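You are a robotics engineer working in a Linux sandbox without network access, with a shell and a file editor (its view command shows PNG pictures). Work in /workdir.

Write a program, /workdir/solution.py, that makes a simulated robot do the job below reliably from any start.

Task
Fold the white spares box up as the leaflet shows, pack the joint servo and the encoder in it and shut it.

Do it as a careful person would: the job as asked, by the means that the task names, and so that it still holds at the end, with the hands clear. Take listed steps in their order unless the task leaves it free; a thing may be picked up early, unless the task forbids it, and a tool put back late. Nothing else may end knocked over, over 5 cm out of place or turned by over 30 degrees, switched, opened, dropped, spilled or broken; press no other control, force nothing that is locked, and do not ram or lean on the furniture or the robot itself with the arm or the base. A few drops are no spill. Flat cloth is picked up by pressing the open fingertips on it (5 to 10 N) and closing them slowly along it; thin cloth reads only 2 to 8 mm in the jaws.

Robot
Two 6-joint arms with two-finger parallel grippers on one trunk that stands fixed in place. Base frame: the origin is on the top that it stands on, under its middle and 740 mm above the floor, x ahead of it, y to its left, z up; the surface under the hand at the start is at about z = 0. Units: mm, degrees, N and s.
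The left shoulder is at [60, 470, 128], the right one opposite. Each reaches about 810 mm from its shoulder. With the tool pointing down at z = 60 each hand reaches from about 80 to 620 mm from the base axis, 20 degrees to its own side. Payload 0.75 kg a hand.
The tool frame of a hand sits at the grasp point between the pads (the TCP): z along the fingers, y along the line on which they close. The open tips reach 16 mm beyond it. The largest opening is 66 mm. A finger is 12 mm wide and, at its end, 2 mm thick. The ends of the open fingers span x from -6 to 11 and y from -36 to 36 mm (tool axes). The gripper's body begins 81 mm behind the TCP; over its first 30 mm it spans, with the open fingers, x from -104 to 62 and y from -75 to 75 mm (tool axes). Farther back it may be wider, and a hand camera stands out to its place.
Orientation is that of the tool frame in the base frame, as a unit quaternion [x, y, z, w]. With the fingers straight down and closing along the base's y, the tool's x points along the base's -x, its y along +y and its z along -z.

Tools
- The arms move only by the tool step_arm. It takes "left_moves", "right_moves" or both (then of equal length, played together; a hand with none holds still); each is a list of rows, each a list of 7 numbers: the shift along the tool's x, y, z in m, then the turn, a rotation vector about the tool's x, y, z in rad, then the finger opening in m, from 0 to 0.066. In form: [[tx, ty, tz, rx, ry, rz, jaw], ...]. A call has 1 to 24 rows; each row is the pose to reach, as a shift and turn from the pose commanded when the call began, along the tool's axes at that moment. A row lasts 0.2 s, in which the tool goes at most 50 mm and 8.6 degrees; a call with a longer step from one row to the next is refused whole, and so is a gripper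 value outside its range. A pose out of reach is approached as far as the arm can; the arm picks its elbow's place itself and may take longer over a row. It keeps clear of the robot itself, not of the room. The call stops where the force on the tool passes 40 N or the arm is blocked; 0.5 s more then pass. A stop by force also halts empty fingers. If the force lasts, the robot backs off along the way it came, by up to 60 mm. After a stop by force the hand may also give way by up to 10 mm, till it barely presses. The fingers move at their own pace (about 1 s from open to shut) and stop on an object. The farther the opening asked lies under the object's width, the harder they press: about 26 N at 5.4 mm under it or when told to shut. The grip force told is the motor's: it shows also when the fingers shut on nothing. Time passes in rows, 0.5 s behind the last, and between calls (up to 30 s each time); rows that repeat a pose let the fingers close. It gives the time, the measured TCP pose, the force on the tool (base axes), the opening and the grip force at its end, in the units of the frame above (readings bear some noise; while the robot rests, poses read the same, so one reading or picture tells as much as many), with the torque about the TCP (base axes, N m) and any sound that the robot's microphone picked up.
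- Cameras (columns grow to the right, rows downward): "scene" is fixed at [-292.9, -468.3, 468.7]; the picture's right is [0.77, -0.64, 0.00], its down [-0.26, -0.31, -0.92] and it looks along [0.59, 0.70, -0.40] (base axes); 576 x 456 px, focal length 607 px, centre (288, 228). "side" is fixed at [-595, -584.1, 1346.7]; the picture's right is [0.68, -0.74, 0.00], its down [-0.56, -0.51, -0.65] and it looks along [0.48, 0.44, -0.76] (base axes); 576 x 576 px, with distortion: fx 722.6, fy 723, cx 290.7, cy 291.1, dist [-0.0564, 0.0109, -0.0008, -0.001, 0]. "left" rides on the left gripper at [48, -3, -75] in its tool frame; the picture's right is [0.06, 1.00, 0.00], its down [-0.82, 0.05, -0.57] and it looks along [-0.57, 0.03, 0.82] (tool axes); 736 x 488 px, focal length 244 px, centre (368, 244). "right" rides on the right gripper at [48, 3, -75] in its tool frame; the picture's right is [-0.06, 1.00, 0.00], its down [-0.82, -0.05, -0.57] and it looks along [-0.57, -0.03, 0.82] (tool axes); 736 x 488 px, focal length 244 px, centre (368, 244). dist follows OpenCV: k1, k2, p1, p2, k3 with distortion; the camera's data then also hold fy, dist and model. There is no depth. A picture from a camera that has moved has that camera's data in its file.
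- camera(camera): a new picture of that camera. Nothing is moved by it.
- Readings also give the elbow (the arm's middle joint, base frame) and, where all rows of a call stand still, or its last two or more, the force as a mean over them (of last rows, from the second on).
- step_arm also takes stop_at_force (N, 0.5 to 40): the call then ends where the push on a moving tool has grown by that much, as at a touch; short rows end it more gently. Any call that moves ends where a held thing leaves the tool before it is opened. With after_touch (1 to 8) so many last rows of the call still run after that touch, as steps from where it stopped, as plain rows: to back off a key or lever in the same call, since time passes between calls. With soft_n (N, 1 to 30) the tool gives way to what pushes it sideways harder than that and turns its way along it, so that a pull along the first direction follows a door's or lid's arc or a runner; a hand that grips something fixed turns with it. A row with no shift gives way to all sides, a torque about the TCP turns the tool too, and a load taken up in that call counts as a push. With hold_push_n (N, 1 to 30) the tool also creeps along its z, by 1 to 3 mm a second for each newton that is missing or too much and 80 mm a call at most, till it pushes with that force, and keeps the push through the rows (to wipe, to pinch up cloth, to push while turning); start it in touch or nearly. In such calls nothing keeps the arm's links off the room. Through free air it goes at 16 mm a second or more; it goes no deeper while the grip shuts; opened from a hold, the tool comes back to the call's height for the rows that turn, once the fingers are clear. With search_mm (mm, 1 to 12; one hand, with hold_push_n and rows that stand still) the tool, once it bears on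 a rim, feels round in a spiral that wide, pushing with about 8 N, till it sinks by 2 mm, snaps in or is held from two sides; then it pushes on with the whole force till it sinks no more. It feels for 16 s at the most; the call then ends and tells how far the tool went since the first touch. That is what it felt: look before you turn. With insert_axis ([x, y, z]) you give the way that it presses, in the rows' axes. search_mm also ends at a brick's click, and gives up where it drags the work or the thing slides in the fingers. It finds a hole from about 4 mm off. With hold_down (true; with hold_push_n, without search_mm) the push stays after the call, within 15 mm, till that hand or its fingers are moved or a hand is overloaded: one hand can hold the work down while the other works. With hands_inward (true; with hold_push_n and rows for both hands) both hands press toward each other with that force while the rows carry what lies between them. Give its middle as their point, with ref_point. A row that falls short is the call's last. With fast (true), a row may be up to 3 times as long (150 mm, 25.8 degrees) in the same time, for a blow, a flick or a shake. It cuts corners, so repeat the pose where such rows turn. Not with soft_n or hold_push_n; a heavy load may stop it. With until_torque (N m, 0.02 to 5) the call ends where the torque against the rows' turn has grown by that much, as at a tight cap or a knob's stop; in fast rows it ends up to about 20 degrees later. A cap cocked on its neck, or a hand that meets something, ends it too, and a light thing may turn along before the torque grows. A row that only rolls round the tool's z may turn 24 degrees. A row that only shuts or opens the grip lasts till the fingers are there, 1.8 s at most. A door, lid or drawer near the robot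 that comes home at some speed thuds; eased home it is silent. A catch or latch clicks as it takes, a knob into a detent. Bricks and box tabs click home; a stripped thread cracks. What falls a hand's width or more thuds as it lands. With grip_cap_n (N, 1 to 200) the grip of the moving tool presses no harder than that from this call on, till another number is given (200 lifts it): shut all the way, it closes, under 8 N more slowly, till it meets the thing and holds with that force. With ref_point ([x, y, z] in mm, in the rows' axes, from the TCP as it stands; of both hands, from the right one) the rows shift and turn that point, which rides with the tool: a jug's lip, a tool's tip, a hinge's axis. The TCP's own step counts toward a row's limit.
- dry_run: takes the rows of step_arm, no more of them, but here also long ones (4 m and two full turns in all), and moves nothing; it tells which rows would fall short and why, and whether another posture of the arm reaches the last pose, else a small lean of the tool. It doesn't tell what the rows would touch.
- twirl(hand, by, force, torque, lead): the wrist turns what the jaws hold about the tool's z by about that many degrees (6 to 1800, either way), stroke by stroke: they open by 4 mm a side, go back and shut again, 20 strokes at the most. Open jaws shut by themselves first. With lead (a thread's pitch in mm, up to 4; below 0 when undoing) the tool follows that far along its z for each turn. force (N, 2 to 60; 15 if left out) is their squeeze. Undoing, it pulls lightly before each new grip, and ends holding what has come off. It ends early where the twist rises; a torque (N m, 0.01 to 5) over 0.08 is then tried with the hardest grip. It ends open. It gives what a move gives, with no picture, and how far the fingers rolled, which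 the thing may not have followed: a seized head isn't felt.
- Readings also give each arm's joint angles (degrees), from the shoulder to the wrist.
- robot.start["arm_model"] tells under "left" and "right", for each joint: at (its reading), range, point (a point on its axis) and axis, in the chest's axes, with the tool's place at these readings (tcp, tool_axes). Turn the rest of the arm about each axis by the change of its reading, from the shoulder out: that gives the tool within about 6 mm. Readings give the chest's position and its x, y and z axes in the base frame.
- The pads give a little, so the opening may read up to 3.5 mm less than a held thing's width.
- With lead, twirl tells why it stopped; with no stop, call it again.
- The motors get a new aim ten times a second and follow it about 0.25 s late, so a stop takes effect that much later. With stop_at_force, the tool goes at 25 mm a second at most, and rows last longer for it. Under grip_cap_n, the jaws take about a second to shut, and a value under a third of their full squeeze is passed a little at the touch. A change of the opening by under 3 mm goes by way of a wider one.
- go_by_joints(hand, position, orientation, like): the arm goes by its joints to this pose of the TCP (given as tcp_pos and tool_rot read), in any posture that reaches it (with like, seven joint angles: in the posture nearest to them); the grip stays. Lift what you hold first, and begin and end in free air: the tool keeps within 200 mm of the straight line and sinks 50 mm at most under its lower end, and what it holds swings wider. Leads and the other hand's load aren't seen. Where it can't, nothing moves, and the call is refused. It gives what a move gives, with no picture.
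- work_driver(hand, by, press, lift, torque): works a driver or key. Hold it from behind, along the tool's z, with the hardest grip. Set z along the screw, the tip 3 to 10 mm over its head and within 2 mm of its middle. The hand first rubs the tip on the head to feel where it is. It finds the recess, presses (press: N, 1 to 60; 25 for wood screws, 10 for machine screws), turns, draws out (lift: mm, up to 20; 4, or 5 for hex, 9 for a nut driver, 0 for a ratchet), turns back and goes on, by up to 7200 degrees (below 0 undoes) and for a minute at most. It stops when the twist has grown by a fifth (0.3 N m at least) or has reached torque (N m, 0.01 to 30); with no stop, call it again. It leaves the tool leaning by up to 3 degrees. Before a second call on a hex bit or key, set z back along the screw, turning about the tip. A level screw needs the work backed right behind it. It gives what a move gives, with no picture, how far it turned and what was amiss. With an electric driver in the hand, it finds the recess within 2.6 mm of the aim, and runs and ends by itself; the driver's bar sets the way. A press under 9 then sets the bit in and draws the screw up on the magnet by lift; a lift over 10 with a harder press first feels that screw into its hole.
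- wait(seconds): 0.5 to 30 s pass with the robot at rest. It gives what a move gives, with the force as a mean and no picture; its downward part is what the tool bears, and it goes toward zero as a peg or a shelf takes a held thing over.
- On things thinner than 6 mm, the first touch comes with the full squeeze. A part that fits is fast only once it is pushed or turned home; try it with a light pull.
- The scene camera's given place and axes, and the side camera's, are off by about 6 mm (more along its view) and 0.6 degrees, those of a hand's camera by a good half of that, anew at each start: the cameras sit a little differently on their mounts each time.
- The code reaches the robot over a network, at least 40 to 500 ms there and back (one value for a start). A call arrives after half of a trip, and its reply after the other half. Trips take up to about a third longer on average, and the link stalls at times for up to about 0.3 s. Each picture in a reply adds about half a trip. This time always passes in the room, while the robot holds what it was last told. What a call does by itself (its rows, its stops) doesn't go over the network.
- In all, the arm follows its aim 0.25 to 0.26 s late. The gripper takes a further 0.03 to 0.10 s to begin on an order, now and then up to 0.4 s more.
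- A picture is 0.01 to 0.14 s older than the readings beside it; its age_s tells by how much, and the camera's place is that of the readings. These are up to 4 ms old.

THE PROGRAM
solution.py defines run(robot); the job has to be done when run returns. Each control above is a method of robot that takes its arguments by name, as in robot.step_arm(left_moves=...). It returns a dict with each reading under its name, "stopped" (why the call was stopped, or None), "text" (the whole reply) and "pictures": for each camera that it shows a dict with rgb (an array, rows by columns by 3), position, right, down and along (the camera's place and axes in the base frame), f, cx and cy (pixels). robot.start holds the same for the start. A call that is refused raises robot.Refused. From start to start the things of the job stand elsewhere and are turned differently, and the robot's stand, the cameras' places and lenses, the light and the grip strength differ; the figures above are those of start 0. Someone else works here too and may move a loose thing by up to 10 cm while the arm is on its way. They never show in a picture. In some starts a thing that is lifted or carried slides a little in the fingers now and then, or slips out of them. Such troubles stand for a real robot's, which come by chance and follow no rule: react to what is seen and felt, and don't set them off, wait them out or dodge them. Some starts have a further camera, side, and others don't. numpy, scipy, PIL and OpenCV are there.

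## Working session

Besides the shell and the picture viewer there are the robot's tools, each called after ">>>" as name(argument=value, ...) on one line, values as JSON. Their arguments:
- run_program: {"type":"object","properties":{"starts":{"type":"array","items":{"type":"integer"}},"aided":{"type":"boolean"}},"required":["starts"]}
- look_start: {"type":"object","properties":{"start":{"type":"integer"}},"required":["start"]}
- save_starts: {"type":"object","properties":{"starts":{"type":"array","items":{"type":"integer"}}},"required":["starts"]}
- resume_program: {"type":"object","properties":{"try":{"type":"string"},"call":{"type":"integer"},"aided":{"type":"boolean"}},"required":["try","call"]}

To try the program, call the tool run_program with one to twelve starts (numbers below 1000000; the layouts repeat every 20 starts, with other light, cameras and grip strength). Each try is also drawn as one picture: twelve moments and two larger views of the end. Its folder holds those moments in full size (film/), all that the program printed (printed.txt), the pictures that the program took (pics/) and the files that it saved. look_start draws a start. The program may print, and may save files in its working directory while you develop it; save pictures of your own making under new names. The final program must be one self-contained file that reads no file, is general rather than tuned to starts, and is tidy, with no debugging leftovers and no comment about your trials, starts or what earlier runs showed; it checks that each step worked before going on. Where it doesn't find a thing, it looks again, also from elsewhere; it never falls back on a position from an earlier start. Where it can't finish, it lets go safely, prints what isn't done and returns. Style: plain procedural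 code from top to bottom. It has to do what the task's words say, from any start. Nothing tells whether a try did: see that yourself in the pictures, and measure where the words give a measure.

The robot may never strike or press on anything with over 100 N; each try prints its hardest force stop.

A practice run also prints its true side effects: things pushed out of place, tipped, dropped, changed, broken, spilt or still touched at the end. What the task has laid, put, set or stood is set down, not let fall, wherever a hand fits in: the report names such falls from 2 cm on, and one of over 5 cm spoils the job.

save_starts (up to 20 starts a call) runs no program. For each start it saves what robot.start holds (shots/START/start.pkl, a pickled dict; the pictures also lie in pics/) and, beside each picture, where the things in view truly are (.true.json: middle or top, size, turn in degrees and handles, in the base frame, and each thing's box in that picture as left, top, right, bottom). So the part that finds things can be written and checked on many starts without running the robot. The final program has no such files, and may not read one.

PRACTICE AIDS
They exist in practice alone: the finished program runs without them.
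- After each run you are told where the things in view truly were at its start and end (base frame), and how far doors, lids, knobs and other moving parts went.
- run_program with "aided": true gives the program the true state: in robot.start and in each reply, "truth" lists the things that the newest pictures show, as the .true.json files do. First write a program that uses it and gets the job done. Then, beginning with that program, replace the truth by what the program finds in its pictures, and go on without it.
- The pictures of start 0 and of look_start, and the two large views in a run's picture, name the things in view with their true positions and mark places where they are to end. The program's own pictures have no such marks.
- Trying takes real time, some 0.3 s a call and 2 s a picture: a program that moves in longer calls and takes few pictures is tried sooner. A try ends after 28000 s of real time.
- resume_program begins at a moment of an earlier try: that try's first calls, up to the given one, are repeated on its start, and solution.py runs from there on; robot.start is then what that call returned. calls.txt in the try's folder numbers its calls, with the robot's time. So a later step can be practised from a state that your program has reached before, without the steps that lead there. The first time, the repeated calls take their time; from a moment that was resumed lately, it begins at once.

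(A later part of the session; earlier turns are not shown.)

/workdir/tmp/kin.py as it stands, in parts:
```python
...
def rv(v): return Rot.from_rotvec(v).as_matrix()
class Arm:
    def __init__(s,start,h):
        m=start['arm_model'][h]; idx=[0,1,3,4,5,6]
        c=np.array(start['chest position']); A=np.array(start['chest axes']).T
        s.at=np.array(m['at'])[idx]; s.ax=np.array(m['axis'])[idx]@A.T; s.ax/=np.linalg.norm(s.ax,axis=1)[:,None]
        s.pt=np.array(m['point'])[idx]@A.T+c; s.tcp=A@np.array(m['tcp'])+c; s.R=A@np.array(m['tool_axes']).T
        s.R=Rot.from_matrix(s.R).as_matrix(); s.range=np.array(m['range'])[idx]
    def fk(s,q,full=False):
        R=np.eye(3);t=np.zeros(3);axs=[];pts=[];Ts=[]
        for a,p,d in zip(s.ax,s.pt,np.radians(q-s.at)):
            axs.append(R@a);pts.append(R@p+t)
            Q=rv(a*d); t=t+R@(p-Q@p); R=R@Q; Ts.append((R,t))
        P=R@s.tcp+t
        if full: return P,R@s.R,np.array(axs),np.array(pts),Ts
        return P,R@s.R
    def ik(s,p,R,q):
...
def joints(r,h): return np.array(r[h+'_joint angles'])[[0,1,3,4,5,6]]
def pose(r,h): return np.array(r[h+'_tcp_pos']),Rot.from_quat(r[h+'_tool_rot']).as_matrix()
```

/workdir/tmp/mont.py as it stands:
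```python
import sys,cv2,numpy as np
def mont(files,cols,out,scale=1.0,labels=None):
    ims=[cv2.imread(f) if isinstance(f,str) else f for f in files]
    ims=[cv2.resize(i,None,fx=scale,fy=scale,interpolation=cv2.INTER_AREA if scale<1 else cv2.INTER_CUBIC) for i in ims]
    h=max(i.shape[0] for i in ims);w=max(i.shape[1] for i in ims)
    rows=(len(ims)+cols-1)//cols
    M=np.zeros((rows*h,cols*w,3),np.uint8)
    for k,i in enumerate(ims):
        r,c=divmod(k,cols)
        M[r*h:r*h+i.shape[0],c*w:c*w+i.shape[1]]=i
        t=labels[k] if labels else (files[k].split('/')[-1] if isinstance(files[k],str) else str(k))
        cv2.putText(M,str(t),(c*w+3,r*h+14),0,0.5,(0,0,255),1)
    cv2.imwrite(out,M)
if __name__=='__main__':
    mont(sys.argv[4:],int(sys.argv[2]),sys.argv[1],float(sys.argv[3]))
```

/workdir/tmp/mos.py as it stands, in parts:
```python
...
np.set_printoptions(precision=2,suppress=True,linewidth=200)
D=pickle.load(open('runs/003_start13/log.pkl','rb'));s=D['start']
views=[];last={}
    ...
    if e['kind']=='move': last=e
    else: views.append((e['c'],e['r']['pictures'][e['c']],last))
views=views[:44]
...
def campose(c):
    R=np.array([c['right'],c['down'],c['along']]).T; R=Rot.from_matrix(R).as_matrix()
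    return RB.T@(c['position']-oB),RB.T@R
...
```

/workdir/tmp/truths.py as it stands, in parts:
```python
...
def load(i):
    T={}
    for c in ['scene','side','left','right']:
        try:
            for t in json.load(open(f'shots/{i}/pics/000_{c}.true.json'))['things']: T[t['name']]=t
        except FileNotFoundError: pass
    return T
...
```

View /workdir/tmp/m1.png

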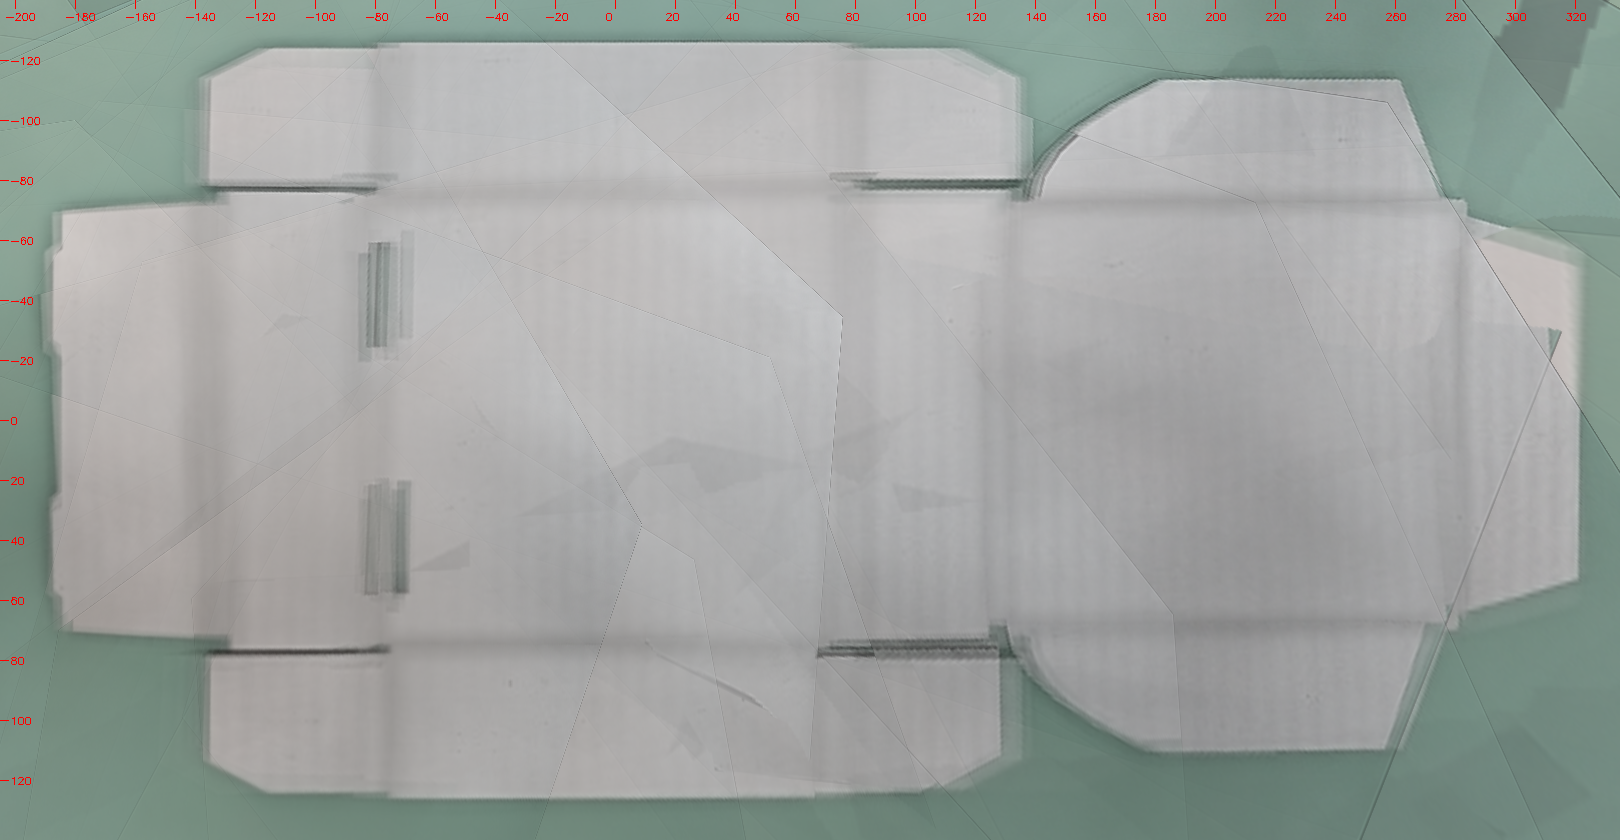

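```bash
cd /workdir; time python3 tmp/mos2.py && python3 -c "
import cv2;i=cv2.imread('tmp/m1.png');cv2.imwrite('tmp/m1.png',cv2.resize(i,None,fx=.75,fy=.75,interpolation=cv2.INTER_AREA))"
```

```text
0 0.3558250701876467 0.813951103585144
1 0.2404349021432206 0.44657498493900183
2 0.16895811722758508 0.3157005877260794
3 0.12185195503720465 0.23807289100760623
4 0.09833780910426942 0.15843665153260394
5 0.09531227447640205 0.16062711095714044
6 0.09280021553279552 0.16218031903610255
[   0.  -185.1   23.  -185.1]
[  25.  -188.1   56.  -188.1]
[  58.  -185.1   70.  -185.1]
[  70.8 -185.1   73.6 -139. ]
[  78. -132.   78.  -84.]
[  79.8  -80.    79.8 -137. ]
[  78.  -138.8  113.  -138.8]
[ 114.2 -137.6  124.3 -117.2]
[ 123.5 -117.   123.5  -80. ]
[125.4 -79.  125.4  76. ]
[123.3  77.  123.3 113. ]
[123.8 112.9 113.6 133.3]
[113.  133.8  79.5 133.8]
[ 79.7 133.   79.7  77. ]
[ 76.4  81.   76.4 128. ]
[ 71.2 135.8  81.2 138.2]
[ 81.2 138.3  91.6 146.3]
[ 91.7 146.5 101.4 159.7]
[101.6 159.7 111.2 177.9]
[112.5 178.  112.5 260. ]
[111.1 260.1  72.4 275.1]
[ 66.9 282.2  55.1 322.5]
[ 52.  322.3   0.  322.3]
[ 23.6 -78.   23.6 -74. ]
[ 23.  -73.5  58.  -73.5]
[ 60.4 -74.   60.4 -78. ]
[ 58. -78.  23. -78.]
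side [ 1. -0.  0.] 1925 0.10000000000000275
front [ 0. -1.  0.] 257 -0.699999999999998
top1 [ 0. -1.  0.] 938 -0.799999999999998
top2 [ 0. -1.  0.] 906 -1.0999999999999983
back [ 0. -1.  0.] 556 -0.5999999999999979
lid [ 0. -1.  0.] 352 -1.0999999999999983
flap [ 0. -1.  0.] 120 -0.09999999999999742
wing [ 1. -0.  0.] 811 0.9000000000000035
fear [ 0. -1.  0.] 500 -1.1999999999999984
bear [ 0. -1.  0.] 284 -0.4999999999999978
real	1m3.599s
user	1m5.610s
sys	0m3.165s
```

```bash
cd /workdir; cat > tmp/cal.py <<'E'
from mos import *
poses=pickle.load(open('tmp/poses2.pkl','rb'))
for H in ('left','right'):
    A=Arm(s,H);rows=[];qprev=joints(s,H)
    for (h,c,e),f in zip(views,poses):
        if h!=H: continue
        p,R=pose(e['r'],h);q=A.ik(p,R,joints(e['r'],h));pc,Rc=campose(c)
        pt=RB@(f[0]-[0,.8,0])+oB;Rt=RB@f[1];pc=RB@pc+oB;Rc=RB@Rc
        qc=A.ik(e['p'],e['R'],q)
        rows.append((q,np.sign(q-qprev),p,R,pc,Rc,pt,Rt,qc));qprev=q
        if len(rows)<9: print(H,q.round(),(pt-pc).round(1),np.degrees(Rot.from_matrix(Rt@Rc.T).as_rotvec()).round(1),'tool',(R.T@(pt-pc)).round(1),np.degrees(Rot.from_matrix(R.T@Rt@Rc.T@R).as_rotvec()).round(1))
    def grav(q):
        P,Q,axs,pts,Ts=A.fk(q,True);w=P-200*Q[:,2]
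        ms=[(1,.8,(pts[1]+pts[2])/2),(2,.7,(pts[2]+w)/2),(5,.9,P-110*Q[:,2]-10*Q[:,0])]
        return np.array([sum(m*np.cross(c-pts[j],[0,0,-9.81e-3])@axs[j] for k,m,c in ms if k>=j) for j in range(6)])
    G=[grav(r[0]) for r in rows]
    def res(x,use):
        out=[]
        for (q,sg,p,R,pc,Rc,pt,Rt,qc),g in zip(rows,G):
            dq=x[:6]+x[15:21]*g*use[0]+x[21:27]*sg*use[1]+x[27:33]*np.tanh(g/.05)*use[2]
            P,Q=A.fk(q+dq);cp=P+Q@(R.T@(pc-p)+x[6:9]);cR=Q@rv(np.radians(x[9:12]))@R.T@Rc
            Z=rv([0,0,np.radians(x[14])]);pt2=Z@(pt-oB)+oB+[x[12],x[13],0]
            out+=list(pt2-cp)+list(200*Rot.from_matrix(Z@Rt@cR.T).as_rotvec())
        return np.r_[out,x[:6]*.1,x[6:9]*.2,x[9:12]*1,x[12:15]*2,x[15:]*.1]
    for use in ((0,0,0),(1,0,0),(1,1,0),(1,1,1)):
        o=least_squares(res,np.zeros(33),args=(use,),loss='soft_l1');r=o.fun[:-33].reshape(-1,6)
        print(use,'rms',r.std(0),'\n off',o.x[:6],'cam',o.x[6:12],'box',o.x[12:15],'\n comp',o.x[15:21],'back',o.x[21:27],'gback',o.x[27:])
    print(np.mean(G,0),np.std(G,0))
E
python3 tmp/cal.py
```

```text
left [ 55.  17.  96.  27.  64. -27.] [0.2 2.4 3. ] [-2.6 -0.7  1.1] tool [ 1.5 -0.3 -3.5] [ 0.1 -2.9 -0. ]
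left [ 61. -13. 123.  -6.  47. 128.] [-8.3  0.7  7.6] [-1.9  0.3 -0.1] tool [ 4.5  4.5 -9.3] [ 0.6  1.7 -0.5]
left [60. 18. 78. 14. 68. 10.] [-2.9  4.1  4.4] [-2.5 -0.4  0.3] tool [ 3.9 -0.8 -5.4] [ 1.5 -2.1  0. ]
left [ 62.   8. 109.  16.  55.  -0.] [-2.1  2.   4.3] [-2.4 -0.4  0.8] tool [ 2.4 -1.5 -4.3] [ 1.  -2.3 -0.3]
left [ 58.   6.  88.  15.  77. 121.] [-5.4  0.8  9.6] [-2.3  0.2 -0. ] tool [ 4.2  5.4 -8.7] [0.7 2.2 0.3]
left [ 63.   9. 102.   1.  57.  93.] [-6.5  1.   7.2] [-1.9  0.2  0.2] tool [ 5.3  2.6 -7.7] [ 1.6  1.1 -0.4]
left [ 56. -16. 113.   4.  70.  35.] [-6.3  3.3  4.6] [-2.4 -0.4 -0.2] tool [ 6.3  0.1 -5.7] [ 2.2 -1.1  0.1]
left [ 62.  16.  86.   6.  79. 115.] [-6.4 -0.8  8.1] [-2.2  0.5 -0.1] tool [ 5.1  5.3 -7.3] [0.9 2.1 0.3]
(0, 0, 0) rms [0.47 0.39 0.36 0.23 0.23 0.21] 
 off [ 0.33 -0.26  0.24  1.74 -1.89 -1.3 ] cam [ 1.86  2.24 -4.95 -0.24 -0.28 -0.08] box [ 0.68 -4.73 -0.87] 
 comp [0. 0. 0. 0. 0. 0.] back [0. 0. 0. 0. 0. 0.] gback [0. 0. 0. 0. 0. 0.]
(1, 0, 0) rms [0.59 0.46 0.29 0.26 0.27 0.21] 
 off [ 0.24 -0.64  0.67  1.77 -1.91 -1.29] cam [ 1.83  2.27 -4.87 -0.23 -0.3  -0.09] box [ 0.67 -3.6  -0.78] 
 comp [-0.    0.04 -0.06  0.16  0.21 -1.15] back [0. 0. 0. 0. 0. 0.] gback [0. 0. 0. 0. 0. 0.]
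(1, 1, 0) rms [0.59 0.44 0.28 0.29 0.28 0.24] 
 off [ 0.22 -0.68  0.87  1.77 -1.91 -1.29] cam [ 1.83  2.23 -4.78 -0.24 -0.3  -0.09] box [ 0.67 -3.37 -0.75] 
 comp [-0.    0.04 -0.11  0.19  0.29 -1.17] back [ 0.02  0.   -0.02  0.   -0.    0.  ] gback [0. 0. 0. 0. 0. 0.]
(1, 1, 1) rms [0.6  0.44 0.28 0.29 0.28 0.24] 
 off [ 0.22 -0.34  0.44  1.77 -1.91 -1.28] cam [ 1.83  2.23 -4.77 -0.24 -0.3  -0.09] box [ 0.67 -3.36 -0.75] 
 comp [-0.    0.04 -0.11  0.14  0.36  0.03] back [ 0.02 -0.   -0.02  0.   -0.    0.  ] gback [ 0.   -0.34  0.44  0.01 -0.02 -0.08]
[ 0.    4.97  3.65 -0.05  0.11  0.01] [0.   1.35 0.22 0.16 0.15 0.01]
right [67. 60. 14. 13. 91. 60.] [ 5.8  9.3 -3.3] [-0.3 -0.6 -1.8] tool [-7.4  6.8  5.5] [ 0.3 -1.2  1.5]
right [69. 37. 55. -3. 68. 38.] [ 4.4 10.9 -0.3] [ 0.3 -0.7 -1.3] tool [-8.7  6.6  4.4] [ 0.4 -1.   1. ]
right [70. 57. 17.  5. 90. 26.] [ 2.2 11.6 -1.1] [ 0.1 -0.5 -1.7] tool [-9.   6.2  4.5] [ 0.6 -0.8  1.5]
right [78. 26. 78. -1. 65. 59.] [ 5.8  9.1 -2.6] [ 0.3 -0.9 -1.1] tool [-8.1  6.2  4.4] [ 0.1 -1.1  1. ]
right [ 71.   5.  90. -10.  72. 137.] [ 8.  -2.2 -2.5] [ 0.3 -0.9 -1.2] tool [-5.6  5.4  3.8] [-1.  -0.5  1. ]
right [ 70.  48.  16.   2. 102. 108.] [ 8.9  3.1 -3.7] [-0.1 -0.7 -1.9] tool [-5.7  7.   4.8] [-0.5 -1.   1.6]
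right [ 76.  19.  83. -23.  73.  26.] [ 2.8 11.6 -1.9] [ 0.9 -0.9 -0.8] tool [-10.6   5.    2.9] [ 0.5 -0.9  1.1]
right [68. 15. 82. -4. 53. 12.] [ 1.1 12.   1.4] [ 0.5 -0.3 -1. ] tool [-9.8  5.6  4.4] [ 0.5 -0.6  0.8]
(0, 0, 0) rms [0.28 0.34 0.28 0.16 0.21 0.11] 
 off [ 0.33  0.16 -0.1  -1.07 -0.32  1.85] cam [-7.53  3.12  2.58 -0.07 -0.18 -0.1 ] box [-0.19 -1.48 -0.03] 
 comp [0. 0. 0. 0. 0. 0.] back [0. 0. 0. 0. 0. 0.] gback [0. 0. 0. 0. 0. 0.]
(1, 0, 0) rms [0.28 0.35 0.27 0.18 0.22 0.11] 
 off [ 0.33  0.22 -0.06 -1.07 -0.29  1.86] cam [-7.52  3.12  2.44 -0.08 -0.16 -0.09] box [-0.19 -1.38 -0.03] 
 comp [ 0.   -0.01 -0.02 -0.06 -0.16  0.09] back [0. 0. 0. 0. 0. 0.] gback [0. 0. 0. 0. 0. 0.]
(1, 1, 0) rms [0.3  0.32 0.28 0.19 0.22 0.1 ] 
 off [ 0.34  0.28 -0.18 -1.08 -0.28  1.87] cam [-7.52  3.22  2.42 -0.08 -0.16 -0.09] box [-0.19 -1.26 -0.04] 
 comp [ 0.   -0.01  0.01 -0.04 -0.2   0.46] back [-0.01  0.02  0.    0.   -0.01 -0.01] gback [0. 0. 0. 0. 0. 0.]
(1, 1, 1) rms [0.29 0.32 0.29 0.18 0.22 0.1 ] 
 off [ 0.34  0.14 -0.08 -1.06 -0.24  1.86] cam [-7.53  3.21  2.45 -0.07 -0.16 -0.1 ] box [-0.18 -1.24 -0.03] 
 comp [-0.   -0.01  0.01  0.03 -0.12 -0.65] back [-0.01  0.02  0.   -0.   -0.02 -0.01] gback [-0.    0.14 -0.08 -0.04 -0.07  0.08]
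[0.   6.99 3.81 0.21 0.2  0.02] [0.   1.35 0.15 0.17 0.11 0.02]
```

```bash
cd /workdir
cat > tmp/fing.py <<'E'
import pickle,sys,cv2,numpy as np
from kin import *
from mont import mont
D=pickle.load(open('runs/003_start13/log.pkl','rb'));s=D['start'];L=D['log']
cal={'left':([0.33,-0.26,0.24,1.74,-1.89,-1.3],[1.86,2.24,-4.95,-0.24,-0.28,-0.08]),'right':([0.33,0.16,-0.1,-1.07,-0.32,1.85],[-7.53,3.12,2.58,-0.07,-0.18,-0.1])}
def true(r,h):
    A=Arm(s,h);p,R=pose(r,h);q=A.ik(p,R,joints(r,h));return A.fk(q+cal[h][0])
ims=[]
for i in range(len(L)-11,len(L),2):
    r=L[i-1]['r'];c=L[i]['r']['pictures']['right']
    p,R=pose(r,'right');P,Q=true(r,'right');x=np.array(cal['right'][1])
    cp=P+Q@(R.T@(c['position']-p)+x[:3]);cR=Q@rv(np.radians(x[3:]))@R.T@np.array([c['right'],c['down'],c['along']]).T
    PL,QL=true(r,'left');k=(i-len(L)+11)//2
    if k in(2,3): continue
    sc=3.5;U,V=np.meshgrid(np.arange(-120,90,1/sc),np.arange(-170,30,1/sc))
    if k<2: G=np.stack([U,0*U+(-33 if k else 0),V],-1)
    else: G=np.stack([0*U,U,V],-1)
    W=(G@QL.T+PL-cp)@cR;u=(c['cx']-.5+c['f']*W[...,0]/W[...,2]).astype('f');v=(c['cy']-.5+c['f']*W[...,1]/W[...,2]).astype('f')
    im=cv2.remap(c['rgb'],u,v,cv2.INTER_CUBIC)[...,::-1];im=(255*(im/255.)**.5).astype(np.uint8).copy()
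    for a in range(-120,90,20):
        cv2.putText(im,str(a),(int((a+120)*sc)-8,695),0,.35,(0,0,255))
        for b in range(-160,30,20): cv2.circle(im,(int((a+120)*sc),int((b+170)*sc)),1,(0,0,255),-1)
    for b in range(-160,30,20): cv2.putText(im,str(b),(0,int((b+170)*sc)),0,.35,(0,0,255))
    ims.append(im);print(QL.T@(cp-PL))
mont([ims[0],ims[2]],2,'tmp/m1.png')
E
python3 tmp/fing.py
```

```text
[ 142.81138966 -331.18332128   -3.87442862]
[ 142.99386072 -331.37761556   -3.56354241]
[-328.61340797 -147.1669329    -3.4815577 ]
[-328.52275965 -147.45886126   -3.29718574]
```

View /workdir/tmp/m1.png

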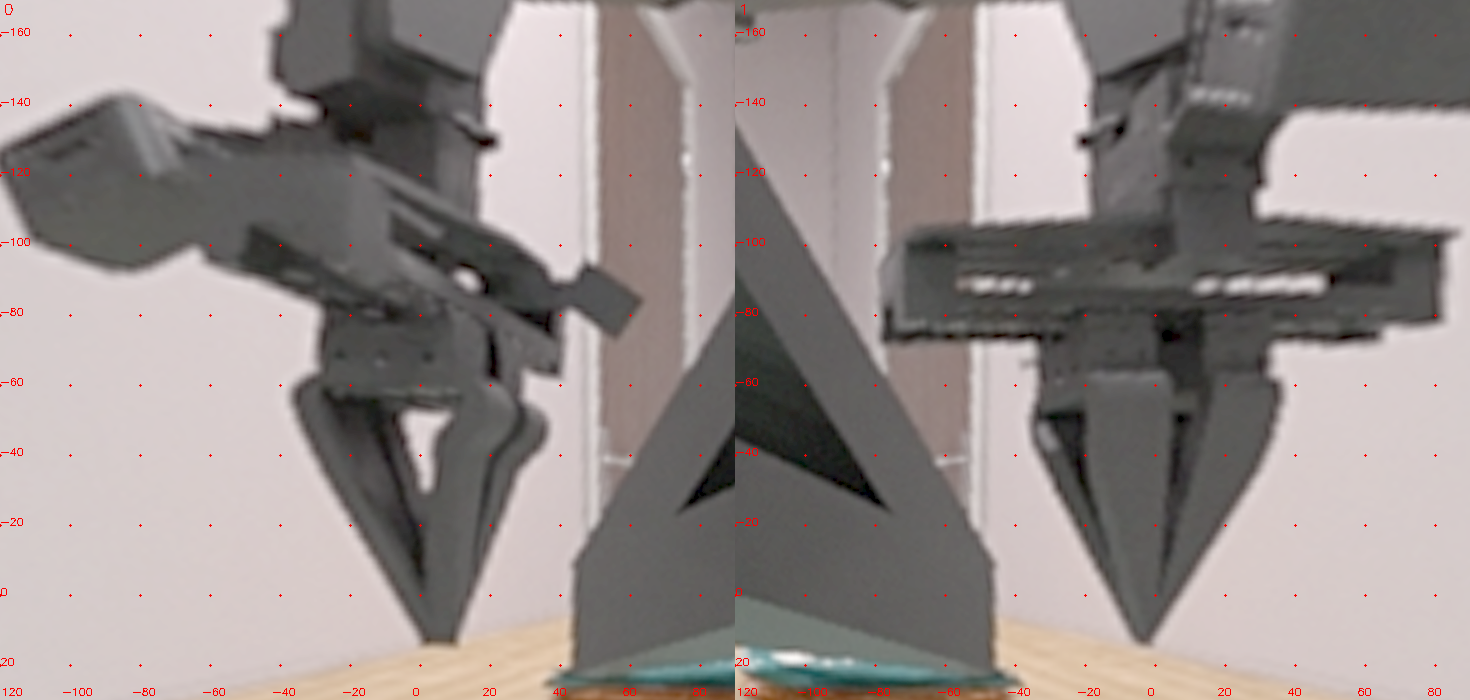

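```bash
cd /workdir; cat > tmp/cal2.py <<'E'
from mos import *
poses=pickle.load(open('tmp/poses2.pkl','rb'))
rows=[];AA={h:Arm(s,h) for h in('left','right')}
for (h,c,e),f in zip(views,poses):
    A=AA[h];p,R=pose(e['r'],h);q=A.ik(p,R,joints(e['r'],h));pc,Rc=campose(c)
    rows.append((h,q,p,R,RB@pc+oB,RB@Rc,RB@(f[0]-[0,.8,0])+oB,RB@f[1]))
def res(x):
    out=[]
    for h,q,p,R,pc,Rc,pt,Rt in rows:
        y=x[:12] if h=='left' else x[12:24]
        P,Q=AA[h].fk(q+y[:6]);cp=P+Q@(R.T@(pc-p)+y[6:9]);cR=Q@rv(np.radians(y[9:12]))@R.T@Rc
        Z=rv([0,0,np.radians(x[26])]);pt2=Z@(pt-oB)+oB+x[[24,25,27]]
        out+=list(pt2-cp)+list(200*Rot.from_matrix(Z@Rt@cR.T).as_rotvec())
    return np.r_[out,x*.1]
o=least_squares(res,np.zeros(28),loss='soft_l1');print(o.fun[:-28].reshape(-1,6).std(0));print(o.x.round(2).tolist())
E
python3 tmp/cal2.py
```

```text
[0.29 0.3  0.27 0.18 0.21 0.13]
[-0.15, -0.04, -0.22, 1.74, -1.67, -1.42, 1.87, 2.01, -4.58, -0.26, -0.26, -0.16, -0.13, -0.01, 0.07, -1.07, -0.27, 1.74, -7.4, 2.95, 2.32, -0.11, -0.18, 0.01, 4.27, -4.46, -0.48, 0.61]
```

```bash
cd /workdir; mkdir -p dev; cat > dev/motion.py <<'E'
import numpy as np
from scipy.spatial.transform import Rotation as Rot

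HANDS = ("left", "right")
X, Y, Z = np.eye(3)
DOWN = np.diag([-1.0, 1.0, -1.0])
TIP = np.array([3.0, 0.0, 16.0])
USED = [0, 1, 3, 4, 5, 6]
STICTION = np.array([0.2, 0.9, 0.5, 0.1, 0.3, 0.1])

arms = {}
box = {}
state = {}


def turn(axis, degrees):
    x, y, z = axis
    c, s = np.cos(np.radians(degrees)), np.sin(np.radians(degrees))
    return c * np.eye(3) + s * np.array([[0, -z, y], [z, 0, -x], [-y, x, 0]]) + (1 - c) * np.outer(axis, axis)


def from_vector(v):
    n = np.linalg.norm(v)
    return np.eye(3) if n < 1e-12 else turn(v / n, np.degrees(n))


def to_vector(R):
    return Rot.from_matrix(R).as_rotvec()


def forward(hand, q):
    arm = arms[hand]
    R, t, axes, points = np.eye(3), np.zeros(3), [], []
    for axis, point, angle in zip(arm["axes"], arm["points"], q - arm["at"]):
        axes.append(R @ axis)
        points.append(R @ point + t)
        Q = turn(axis, angle)
        t, R = t + R @ (point - Q @ point), R @ Q
    return R @ arm["tcp"] + t, R @ arm["tool"], np.array(axes), np.array(points)


def inverse(hand, p, R, q):
    q = np.array(q, float)
    for _ in range(40):
        here, Q, axes, points = forward(hand, q)
        miss = np.r_[p - here, 200 * to_vector(R @ Q.T)]
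        if np.linalg.norm(miss) < 0.01:
            break
        J = np.c_[np.cross(axes, here - points), 200 * axes].T
        step = np.degrees(np.linalg.solve(J.T @ J + 9 * np.eye(6), J.T @ miss))
        q += step * min(1.0, 20 / abs(step).max())
    return q


def note(reply):
    for hand in HANDS:
        arm = arms[hand]
        p, R = np.array(reply[hand + "_tcp_pos"]), Rot.from_quat(reply[hand + "_tool_rot"]).as_matrix()
        arm["read"] = p, R
        arm["q"] = inverse(hand, p, R, np.array(reply[hand + "_joint angles"])[USED])
        arm["width"] = reply[hand + "_grip_width"]
        arm["force"] = np.array(reply[hand + "_wrist_force"])
    return reply


def set_up_arms(start):
    chest, chest_axes = np.array(start["chest position"]), np.array(start["chest axes"])
    for hand in HANDS:
        m = start["arm_model"][hand]
        axes = np.array(m["axis"])[USED] @ chest_axes
        arms[hand] = dict(
            at=np.array(m["at"])[USED], limits=np.array(m["range"])[USED],
            axes=axes / np.linalg.norm(axes, axis=1)[:, None],
            points=np.array(m["point"])[USED] @ chest_axes + chest,
            tcp=np.array(m["tcp"]) @ chest_axes + chest,
            tool=Rot.from_matrix((np.array(m["tool_axes"]) @ chest_axes).T).as_matrix(),
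            offset=np.zeros(6), mount=np.zeros(6), jaw=66.0)
    note(start)
    for arm in arms.values():
        arm["sent"] = arm["read"]


def tip_pose(hand, q=None):
    p, R = forward(hand, (arms[hand]["q"] if q is None else q) + arms[hand]["offset"])[:2]
    return p + R @ TIP, R


def anchor(robot, hand):
    arm = arms[hand]
    p, R = arm["read"]
    r = note(robot.go_by_joints(hand=hand, position=list(p), orientation=list(Rot.from_matrix(R).as_quat())))
    arm["sent"] = p, R
    arm["aim"] = inverse(hand, p, R, arm["q"])
    arm["trend"] = np.zeros(6)
    return r


def posture(yaw=0, x=0, y=0):
    """Fingers down, turned by yaw about the vertical, the wrist leaning toward +x and +y by so many degrees."""
    return from_vector(np.radians([-y, x, 0.0])) @ turn(Z, yaw) @ DOWN


def at(x, y, z, R, jaw=0, speed=100):
    return box["p"] + box["R"] @ np.array([x, y, z], float), box["R"] @ R, jaw, speed


def glide(robot, settle=1, **paths):
    options = {k: paths.pop(k) for k in list(paths) if k not in HANDS}
    legs = max(len(path) for path in paths.values())
    poses = {hand: [] for hand in paths}
    last = {hand: tip_pose(hand, arms[hand]["aim"]) + (arms[hand]["jaw"],) for hand in paths}
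    for leg in range(legs):
        goals = {hand: path[min(leg, len(path) - 1)] for hand, path in paths.items()}
        count = 1
        for hand, (p, R, jaw, speed) in goals.items():
            count = max(count, np.linalg.norm(p - last[hand][0]) / (0.2 * speed),
                        np.degrees(np.linalg.norm(to_vector(R @ last[hand][1].T))) / 6.5,
                        abs(jaw - last[hand][2]) / 16)
        count = int(np.ceil(count - 0.01))
        for hand, (p, R, jaw, _) in goals.items():
            p0, R0, jaw0 = last[hand]
            swing = to_vector(R @ R0.T)
            for s in np.arange(1, count + 1) / count:
                poses[hand].append((p0 + s * (p - p0), from_vector(s * swing) @ R0, jaw0 + s * (jaw - jaw0)))
            last[hand] = p, R, jaw
    commands = {hand: [] for hand in paths}
    for hand in paths:
        arm = arms[hand]
        trend = np.zeros(6)
        for tip, R, jaw in poses[hand]:
            q = inverse(hand, tip - R @ TIP, R, arm["aim"] + arm["offset"]) - arm["offset"]
            if (q < arm["limits"][:, 0]).any() or (q > arm["limits"][:, 1]).any():
                print("LIMIT", hand, q.round())
            trend = np.clip(trend + (q - arm["aim"]) / 0.15, -1, 1)
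            arm["aim"], arm["jaw"] = q, jaw
            commands[hand].append(forward(hand, q + STICTION * trend)[:2] + (jaw,))
        commands[hand] += commands[hand][-1:] * settle + [forward(hand, arm["aim"])[:2] + (arm["jaw"],)]
    total = len(next(iter(commands.values())))
    for first in range(0, total, 24):
        rows = {}
        for hand in paths:
            p0, R0 = arms[hand]["sent"]
            part = commands[hand][first:first + 24]
            rows[hand + "_moves"] = [[*map(float, (p - p0) @ R0 / 1000), *map(float, to_vector(R0.T @ R)), float(jaw) / 1000]
                                     for p, R, jaw in part]
            arms[hand]["sent"] = part[-1][:2]
        reply = note(robot.step_arm(**rows, **options))
        if reply["stopped"]:
            print("STOPPED", reply["stopped"])
            break
    return reply
E
cat > dev/harness.py <<'E'
import pickle,time,numpy as np,os,copy
np.set_printoptions(precision=1,suppress=True,linewidth=200)
SHORT={'right side':'RS','left side':'LS','right front ear':'RFE','left front ear':'LFE','right back ear':'RBE','left back ear':'LBE','front wall':'FW','wall top':'WT','inner wall':'IW','back wall':'BW','lid':'LID','lid flap':'FL','right lid wing':'RW','left lid wing':'LW'}
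class Rec:
    def __init__(s,robot,M,n0=0):
        s.robot=robot;s.start=robot.start;s.Refused=robot.Refused;s.n=n0;s.M=M;s.t0=time.time();s.truth=robot.start.get('truth',[]);s.t=robot.start.get('t',0);s.log=[]
    def __getattr__(s,name):
        f=getattr(s.robot,name)
        def call(*a,**k):
            r=f(*a,**k);s.n+=1;s.t=r.get('t',s.t)
            if r.get('truth'): s.truth=r['truth']
            for key in r:
                if 'sound' in key or 'heard' in key or 'micro' in key: print('   call',s.n,key,r[key])
            if name=='camera':
                os.makedirs('cams',exist_ok=True)
                pickle.dump(dict(name=k.get('camera'),pic=r['pictures'][k.get('camera')],truth=r.get('truth'),state=s.snapshot()),open(f'cams/{s.n:04d}.pkl','wb'))
            s.log.append((s.n,name,k,{a:b for a,b in r.items() if a not in('pictures','text')}))
            return r
        return call
    def snapshot(s): return {k:getattr(s.M,k) for k in('arms','box','state')}
    def check(s,name):
        pickle.dump(s.snapshot(),open(f'ck_{s.n}.pkl','wb'));print(f'== checkpoint {name}: call {s.n}, t {s.t}, real {time.time()-s.t0:.0f}')
    def load(s,run,n):
        import glob
        d=pickle.load(open(glob.glob(f'/workdir/runs/{run}*/ck_{n}.pkl')[0],'rb'))
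        for k,v in d.items(): getattr(s.M,k).clear();getattr(s.M,k).update(v)
        s.n=n
    def angles(s):
        o=[]
        for t in s.truth:
            n=t['name'].replace('white spares box ','')
            if n in SHORT and abs(t['now'])>=1: o.append(f"{SHORT[n]}={t['now']:.0f}")
            if n=='white spares box': o.insert(0,f"box{[int(v) for v in t['centre']]},{t['yaw']:.0f},t{t['tilt']}")
        return ' '.join(o)
    def say(s,label,*hands):
        M=s.M;o=''
        for h in hands:
            p=(M.tip_pose(h)[0]-M.box['p'])@M.box['R'];a=(M.tip_pose(h,M.arms[h]['aim'])[0]-M.box['p'])@M.box['R']
            o+=f" {h[0]}{p} err{p-a} F{(M.arms[h]['force']@M.box['R']).round(0)} w{M.arms[h]['width']}"
        print(f'[{s.n}] {label}{o} | {s.angles()}')
    def dump(s): pickle.dump(s.log,open('log.pkl','wb'))
E
cat > solution.py <<'E'
import sys; sys.path.insert(0,'/workdir/dev')
import motion as M
from motion import *
from harness import Rec
def run(robot):
    robot=Rec(robot,M)
    set_up_arms(robot.start)
    x=np.array([-0.15, -0.04, -0.22, 1.74, -1.67, -1.42, 1.87, 2.01, -4.58, -0.26, -0.26, -0.16, -0.13, -0.01, 0.07, -1.07, -0.27, 1.74, -7.4, 2.95, 2.32, -0.11, -0.18, 0.01, 4.27, -4.46, -0.48, 0.61])
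    arms['left'].update(offset=x[:6],mount=x[6:12]);arms['right'].update(offset=x[12:18],mount=x[18:24])
    box.update(p=np.array([282.5+4.27,137.7-4.46,0.61]),R=turn(Z,-9.48))
    for h in HANDS: anchor(robot,h); robot.say('anchor',h); print(arms[h]['q']-arms[h]['aim'])
    RL=posture(0,-10,25); RR=posture(90,30,-10)
    glide(robot,left=[at(-30,50,100,RL)],right=[at(142,-30,100,RR)]); robot.say('above','left','right')
    glide(robot,left=[at(-30,50,15,RL)],right=[at(142,-30,15,RR)]); robot.say('near','left','right')
    for z in (8,4,0,-4):
        glide(robot,left=[at(-30,50,z,RL,0,30)],right=[at(142,-30,z,RR,0,30)]); robot.say('down','left','right')
    glide(robot,left=[at(-30,50,-12,RL,0,30)]); robot.say('down','left','right')
    robot.camera(camera='side'); robot.check('held')
    for xx in (132,126,121):
        glide(robot,right=[at(xx,-30,-3,RR,0,30)]); robot.say('in','left','right')
    robot.camera(camera='right')
    for a,r in ((5,45),(10,44),(20,43),(40,42),(60,42),(80,42),(95,42)):
        glide(robot,right=[at(77+r*np.cos(np.radians(a)),-30,r*np.sin(np.radians(a)),RR,0,40)]); robot.say(f'arc{a}','right')
        if a in(20,60,95): robot.camera(camera='side');robot.say('pic')
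    robot.check('up')
    glide(robot,right=[at(120,-30,60,RR,0,40)]); robot.camera(camera='side'); robot.say('released','right')
    robot.wait(seconds=10);robot.camera(camera='side'); robot.say('waited')
    robot.dump()
E
```

```text
(no output)
```

>>> run_program(starts=[13], aided=true)

```text
start 13: the program ran to its end; ended at 74 s after 28 calls; force stops 1, the hardest at 52 N; side effects: spares box is still touched; picture: runs/004_start13/film.png
truly, at the start (base frame, mm): white spares box middle [282.0, 136.0, 2.0], turned -9.0 degrees; joint servo middle [205.0, -173.0, 10.0], turned -24.0 degrees; white spares box inside top [283.0, 138.0, 3.0], turned -9.0 degrees; encoder middle [345.0, -124.0, 10.0], turned -59.0 degrees; white spares box right side middle [382.0, 120.0, 2.0], turned to -0.0 degrees (shut 90.0, open 0.0); white spares box right back ear middle [399.0, 224.0, 2.0], turned to 0.0 degrees (shut 90.0, open 0.0); white spares box back wall middle [299.0, 241.0, 2.0], turned to -0.0 degrees (shut 90.0, open 0.0); yellow patch lead middle [402.0, -291.0, 3.0]; red patch lead middle [317.0, -291.0, 3.0]; white spares box right front ear middle [365.0, 14.0, 2.0], turned to -0.0 degrees (shut 90.0, open 0.0); leaflet middle [589.0, 56.0, 133.0], turned -93.0 degrees; blue patch lead middle [487.0, -292.0, 3.0]; white spares box right lid wing middle [405.0, 329.0, 2.0], turned to 0.0 degrees (shut 90.0, open 0.0); white spares box front wall middle [265.0, 31.0, 2.0], turned to -0.0 degrees (shut 90.0, open 0.0); white spares box lid middle [315.0, 341.0, 2.0], turned to 0.0 degrees (shut 90.0, open 0.0); white spares box inner wall middle [257.0, -24.0, 2.0], turned to 0.0 degrees (shut 90.0, open 0.0)
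truly, at the end (base frame, mm): white spares box middle [287.0, 140.0, 2.0], turned -8.0 degrees; joint servo middle [205.0, -173.0, 10.0], turned -24.0 degrees; white spares box inside top [287.0, 142.0, 3.0], turned -8.0 degrees; encoder middle [345.0, -124.0, 10.0], turned -59.0 degrees; white spares box right front ear middle [372.0, 19.0, 2.0], turned to -0.0 degrees (shut 90.0, open 0.0); white spares box back wall middle [302.0, 245.0, 2.0], turned to 0.1 degrees (shut 90.0, open 0.0); white spares box left side middle [187.0, 155.0, 2.0], turned to 0.1 degrees (shut 90.0, open 0.0); white spares box left back ear middle [202.0, 259.0, 2.0], turned to 0.2 degrees (shut 90.0, open 0.0); white spares box front wall middle [272.0, 35.0, 2.0], turned to 0.2 degrees (shut 90.0, open 0.0); white spares box wall top middle [268.0, 7.0, 2.0], turned to -0.0 degrees (shut 90.0, open 0.0); white spares box right side middle [387.0, 126.0, 2.0], turned to 0.0 degrees (shut 90.0, open 0.0); white spares box inner wall middle [264.0, -20.0, 2.0], turned to -0.0 degrees (shut 90.0, open 0.0); white spares box right back ear middle [402.0, 230.0, 2.0], turned to 0.4 degrees (shut 90.0, open 0.0); white spares box lid middle [317.0, 345.0, 2.0], turned to -0.1 degrees (shut 90.0, open 0.0); white spares box left front ear middle [172.0, 48.0, 2.0], turned to 0.0 degrees (shut 90.0, open 0.0); white spares box left lid wing middle [227.0, 361.0, 2.0], turned to 0.0 degrees (shut 90.0, open 0.0)
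truly, parts that move: white spares box right side turns from 90 (shut) to 0 (open) degrees: -0 at the start, -0.1 to 0.1 on the way, 0 at the end; white spares box right back ear turns from 90 (shut) to 0 (open) degrees: 0 at the start, 0 to 0.4 on the way, 0.4 at the end; white spares box back wall turns from 90 (shut) to 0 (open) degrees: -0 at the start, -0 to 0.2 on the way, 0.1 at the end; white spares box right front ear turns from 90 (shut) to 0 (open) degrees: -0 at the start, -0.1 to 0.2 on the way, -0 at the end; white spares box right lid wing turns from 90 (shut) to 0 (open) degrees: 0 at the start, 0 to 0 on the way, 0 at the end; white spares box front wall turns from 90 (shut) to 0 (open) degrees: -0 at the start, -0 to 0.2 on the way, 0.2 at the end; white spares box lid turns from 90 (shut) to 0 (open) degrees: 0 at the start, -0.2 to 0 on the way, -0.1 at the end; white spares box inner wall turns from 90 (shut) to 0 (open) degrees: 0 at the start, 0 to 0 on the way, -0 at the end
 30. 100. -29.]
LIMIT right [ 49.  73.  10.  30. 101. -29.]
LIMIT right [ 49.  73.  10.  30. 101. -29.]
LIMIT right [ 49.  73.  10.  30. 101. -29.]
LIMIT right [ 49.  73.  10.  30. 101. -29.]
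LIMIT right [ 49.  73.  10.  30. 101. -29.]
LIMIT right [ 49.  73.  10.  30. 101. -29.]
LIMIT right [ 49.  73.  10.  30. 101. -29.]
[17] arc20 r[ 93.8 -85.1  29.6] err[ 0.6  0.2 25.7] F[-5. -8.  0.] w0.3 | box[287, 140, 2],-8,t0
[18] pic | box[287, 140, 2],-8,t0
LIMIT right [ 49.  73.  10.  30. 102. -29.]
LIMIT right [ 49.  73.  10.  30. 102. -29.]
LIMIT right [ 49.  72.  10.  30. 102. -29.]
LIMIT right [ 49.  72.  10.  30. 102. -28.]
LIMIT right [ 49.  72.  10.  30. 102. -28.]
LIMIT right [ 50.  72.  10.  30. 102. -28.]
LIMIT right [ 50.  72.  10.  30. 102. -28.]
LIMIT right [ 50.  72.  10.  30. 102. -28.]
[19] arc40 r[ 85.7 -85.9  23.8] err[-0.9 -3.1  8.4] F[-3. -4. -4.] w0.3 | box[287, 140, 2],-8,t0
LIMIT right [ 50.  72.  10.  30. 102. -28.]
LIMIT right [ 50.  72.  10.  30. 102. -27.]
LIMIT right [ 50.  72.  10.  30. 103. -27.]
LIMIT right [ 50.  72.  10.  30. 103. -27.]
LIMIT right [ 50.  71.  10.  30. 103. -27.]
LIMIT right [ 50.  71.  10.  30. 103. -27.]
LIMIT right [ 50.  71.  10.  31. 103. -27.]
LIMIT right [ 51.  71.  10.  31. 103. -27.]
[20] arc60 r[ 76.1 -84.   33.8] err[-1.3 -3.1  9.2] F[-2. -3. -2.] w0.3 | box[287, 140, 2],-8,t0
[21] pic | box[287, 140, 2],-8,t0
LIMIT right [ 51.  71.  10.  31. 103. -26.]
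LIMIT right [ 51.  71.  10.  31. 103. -26.]
LIMIT right [ 51.  71.  10.  31. 103. -26.]
LIMIT right [ 51.  71.  10.  31. 103. -26.]
LIMIT right [ 51.  71.  10.  31. 103. -26.]
LIMIT right [ 51.  71.  10.  31. 103. -26.]
LIMIT right [ 52.  71.  10.  31. 103. -25.]
[22] arc80 r[ 65.9 -80.4  33.2] err[-0.8 -4.4  3. ] F[ 8. 15. -3.] w0.3 | box[287, 140, 2],-8,t0
LIMIT right [ 52.  70.  10.  31. 103. -25.]
LIMIT right [ 52.  70.  10.  31. 103. -25.]
LIMIT right [ 52.  70.  10.  31. 103. -25.]
LIMIT right [ 52.  70.  10.  31. 102. -25.]
LIMIT right [ 52.  70.  10.  31. 102. -25.]
LIMIT right [ 52.  70.  10.  31. 102. -24.]
[23] arc95 r[ 57.9 -71.3  50.6] err[-0.4 -0.3 18.8] F[-4. -5. -0.] w0.3 | box[287, 140, 2],-8,t0
[24] pic | box[287, 140, 2],-8,t0
== checkpoint up: call 24, t 59.0, real 113
LIMIT right [ 52.  70.  10.  31. 103. -25.]
LIMIT right [ 52.  70.  10.  31. 103. -25.]
LIMIT right [ 51.  70.  10.  31. 103. -25.]
[26] released r[ 92.8 -96.7  49.6] err[ 0.3 -3.7  6.6] F[ 9. 12. -1.] w0.3 | box[287, 140, 2],-8,t0
[28] waited | box[287, 140, 2],-8,t0
```

```bash
cd /workdir; head -20 runs/004_start13/printed.txt | grep -v LIMIT; python3 - <<'E'
import sys,json,pickle,numpy as np
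sys.path.insert(0,'tmp')
from truths import load
np.set_printoptions(precision=0,suppress=True,linewidth=200)
s=pickle.load(open('shots/0/start.pkl','rb'))['pictures']
def ray(c,u,v): 
    d=c['along']+c['right']*(u-c['cx'])/c['f']+c['down']*(v-c['cy'])/c['f'];return c['position'],d
for cam,pts in (('scene',[(215,340),(130,165),(58,0)]),('side',[(280,385),(240,300),(207,240),(197,190),(228,195)])):
    for uv in pts:
        p,d=ray(s[cam],*uv);t=-p[1]/d[1];print(cam,uv,p+t*d)
for i in range(20):
    T=load(i);o=f'{i} '
    if 'red patch lead' in T: c=np.array(T['red patch lead']['corners']);o+=f"red x{c[:,0].min()} ymax{c[:,1].max()} "
    if 'leaflet' in T:
        l=T['leaflet'];a=np.radians(l['yaw']);u=np.array([np.cos(a),np.sin(a)]);n=np.array([-u[1],u[0]]);c=np.array(l['centre'][:2])
        o+=f"leaf front {c-96.5*n+210*u} {c-96.5*n-210*u}"
    if 'signal trainer' in T: o+=f" trainer {T['signal trainer']['centre']} {T['signal trainer'].get('size')}"
    print(o)
E
```

```text
[1] anchor l[ 90.2  40.7 189.6] err[ 0.2  0.1 -1.4] F[-0. -1.  2.] w66.1 | box[282, 136, 2],-9,t0
[-0.   0.1  0.1 -0.  -0.  -0. ]
[2] anchor r[ 145.  -286.8  189. ] err[ 0.2  0.  -1.3] F[ 1. -0.  3.] w66.0 | box[282, 136, 2],-9,t0
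[-0.   0.   0.2 -0.  -0.2 -0. ]
[3] above l[-32.   51.4  93.7] err[-2.   1.4 -6.3] F[ 5. -3.  2.] w0.1 r[ 100.9 -118.9   56.1] err[ -1.3  -2.4 -15.3] F[ 7. 10.  2.] w0.3 | box[282, 136, 2],-9,t0
[4] near l[-33.9  51.8   9.2] err[-4.   1.8 -5.8] F[-2.  0. -1.] w0.1 r[ 105.3 -106.8    3.6] err[-0.7 -1.1  3. ] F[ 9. 10. 14.] w0.3 | box[283, 139, 2],-9,t0
scene (215, 340) [-2.  0. 99.]
scene (130, 165) [-76.   0. 310.]
scene (58, 0) [-118.    0.  443.]
side (280, 385) [ 6.  0. 76.]
side (240, 300) [-85.   0. 431.]
side (207, 240) [-138.    0.  611.]
side (197, 190) [-144.    0.  709.]
side (228, 195) [-91.   0. 666.]
0 red x247.0 ymax-176.0 leaf front [418.  56.] [447. 475.]
1 red x197.0 ymax-226.0 leaf front [ 404. -100.] [419. 320.]
2 leaf front [437. -75.] [371. 340.] trainer [282.0, -498.0, 33.0] [290.0, 170.0, 66.0]
3 red x247.0 ymax-226.0 leaf front [478. -94.] [456. 326.]
4 leaf front [365. -54.] [387. 366.]
5 red x297.0 ymax-226.0 leaf front [ 494. -136.] [501. 284.]
6 red x297.0 ymax-176.0 
7 red x197.0 ymax-176.0 leaf front [412.  38.] [397. 458.]
8 red x247.0 ymax-276.0 leaf front [ 487. -132.] [480. 288.]
9 red x197.0 ymax-276.0  trainer [282.0, -648.0, 33.0] [290.0, 170.0, 66.0]
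10 red x297.0 ymax-226.0 leaf front [ 497. -184.] [461. 235.]
11 red x297.0 ymax-226.0 leaf front [ 510. -184.] [510. 236.]
12 red x247.0 ymax-176.0 leaf front [456.   1.] [427. 420.]
13 red x297.0 ymax-226.0 leaf front [ 482. -149.] [504. 271.]
14 red x297.0 ymax-276.0 leaf front [ 531. -115.] [524. 305.]
15 red x197.0 ymax-276.0 leaf front [437. -77.] [393. 341.]
16 red x297.0 ymax-226.0 leaf front [476.  38.] [461. 458.]
17 red x297.0 ymax-226.0 leaf front [493. -66.] [471. 354.]
18 red x297.0 ymax-176.0 
19 red x247.0 ymax-226.0 leaf front [422. -24.] [429. 396.]
```

```bash
cd /workdir; cat > dev/t_track.py <<'E'
import motion as M
from motion import *
from harness import Rec
def run(robot):
    robot=Rec(robot,M)
    set_up_arms(robot.start)
    box.update(p=np.zeros(3),R=np.eye(3))
    np.set_printoptions(precision=2,suppress=True,linewidth=200)
    for h in HANDS: anchor(robot,h)
    R=posture(0,0,15);R2=posture(0,0,-15)
    glide(robot,left=[at(230,150,120,R)],right=[at(230,-150,120,R2)])
    for ff in (0,1):
        M.STICTION[:]=ff*np.array([0.2, 0.9, 0.5, 0.1, 0.3, 0.1])
        for (x,y,z,v) in [(230,150,60,100),(230,150,120,100),(230,150,100,30),(230,150,120,30),(300,150,120,100),(230,150,120,100),(230,90,120,100),(230,150,120,100)]:
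            q0={h:arms[h]['aim'].copy() for h in HANDS}
            glide(robot,left=[at(x,y,z,R,0,v)],right=[at(x,-y,z,R2,0,v)])
            o=f'ff{ff} {(x,y,z,v)}'
            for h in HANDS: o+=f" | {(arms[h]['aim']-q0[h]).round()[:3]} {arms[h]['q']-arms[h]['aim']} {(tip_pose(h)[0]-tip_pose(h,arms[h]['aim'])[0]).round(1)}"
            print(o)
        for k in range(2):
            note(robot.wait(seconds=3));print('wait',*[arms[h]['q']-arms[h]['aim'] for h in HANDS])
E
cat > solution.py <<'E'
import sys; sys.path.insert(0,'/workdir/dev')
from t_track import run
E
```

```text
(no output)
```

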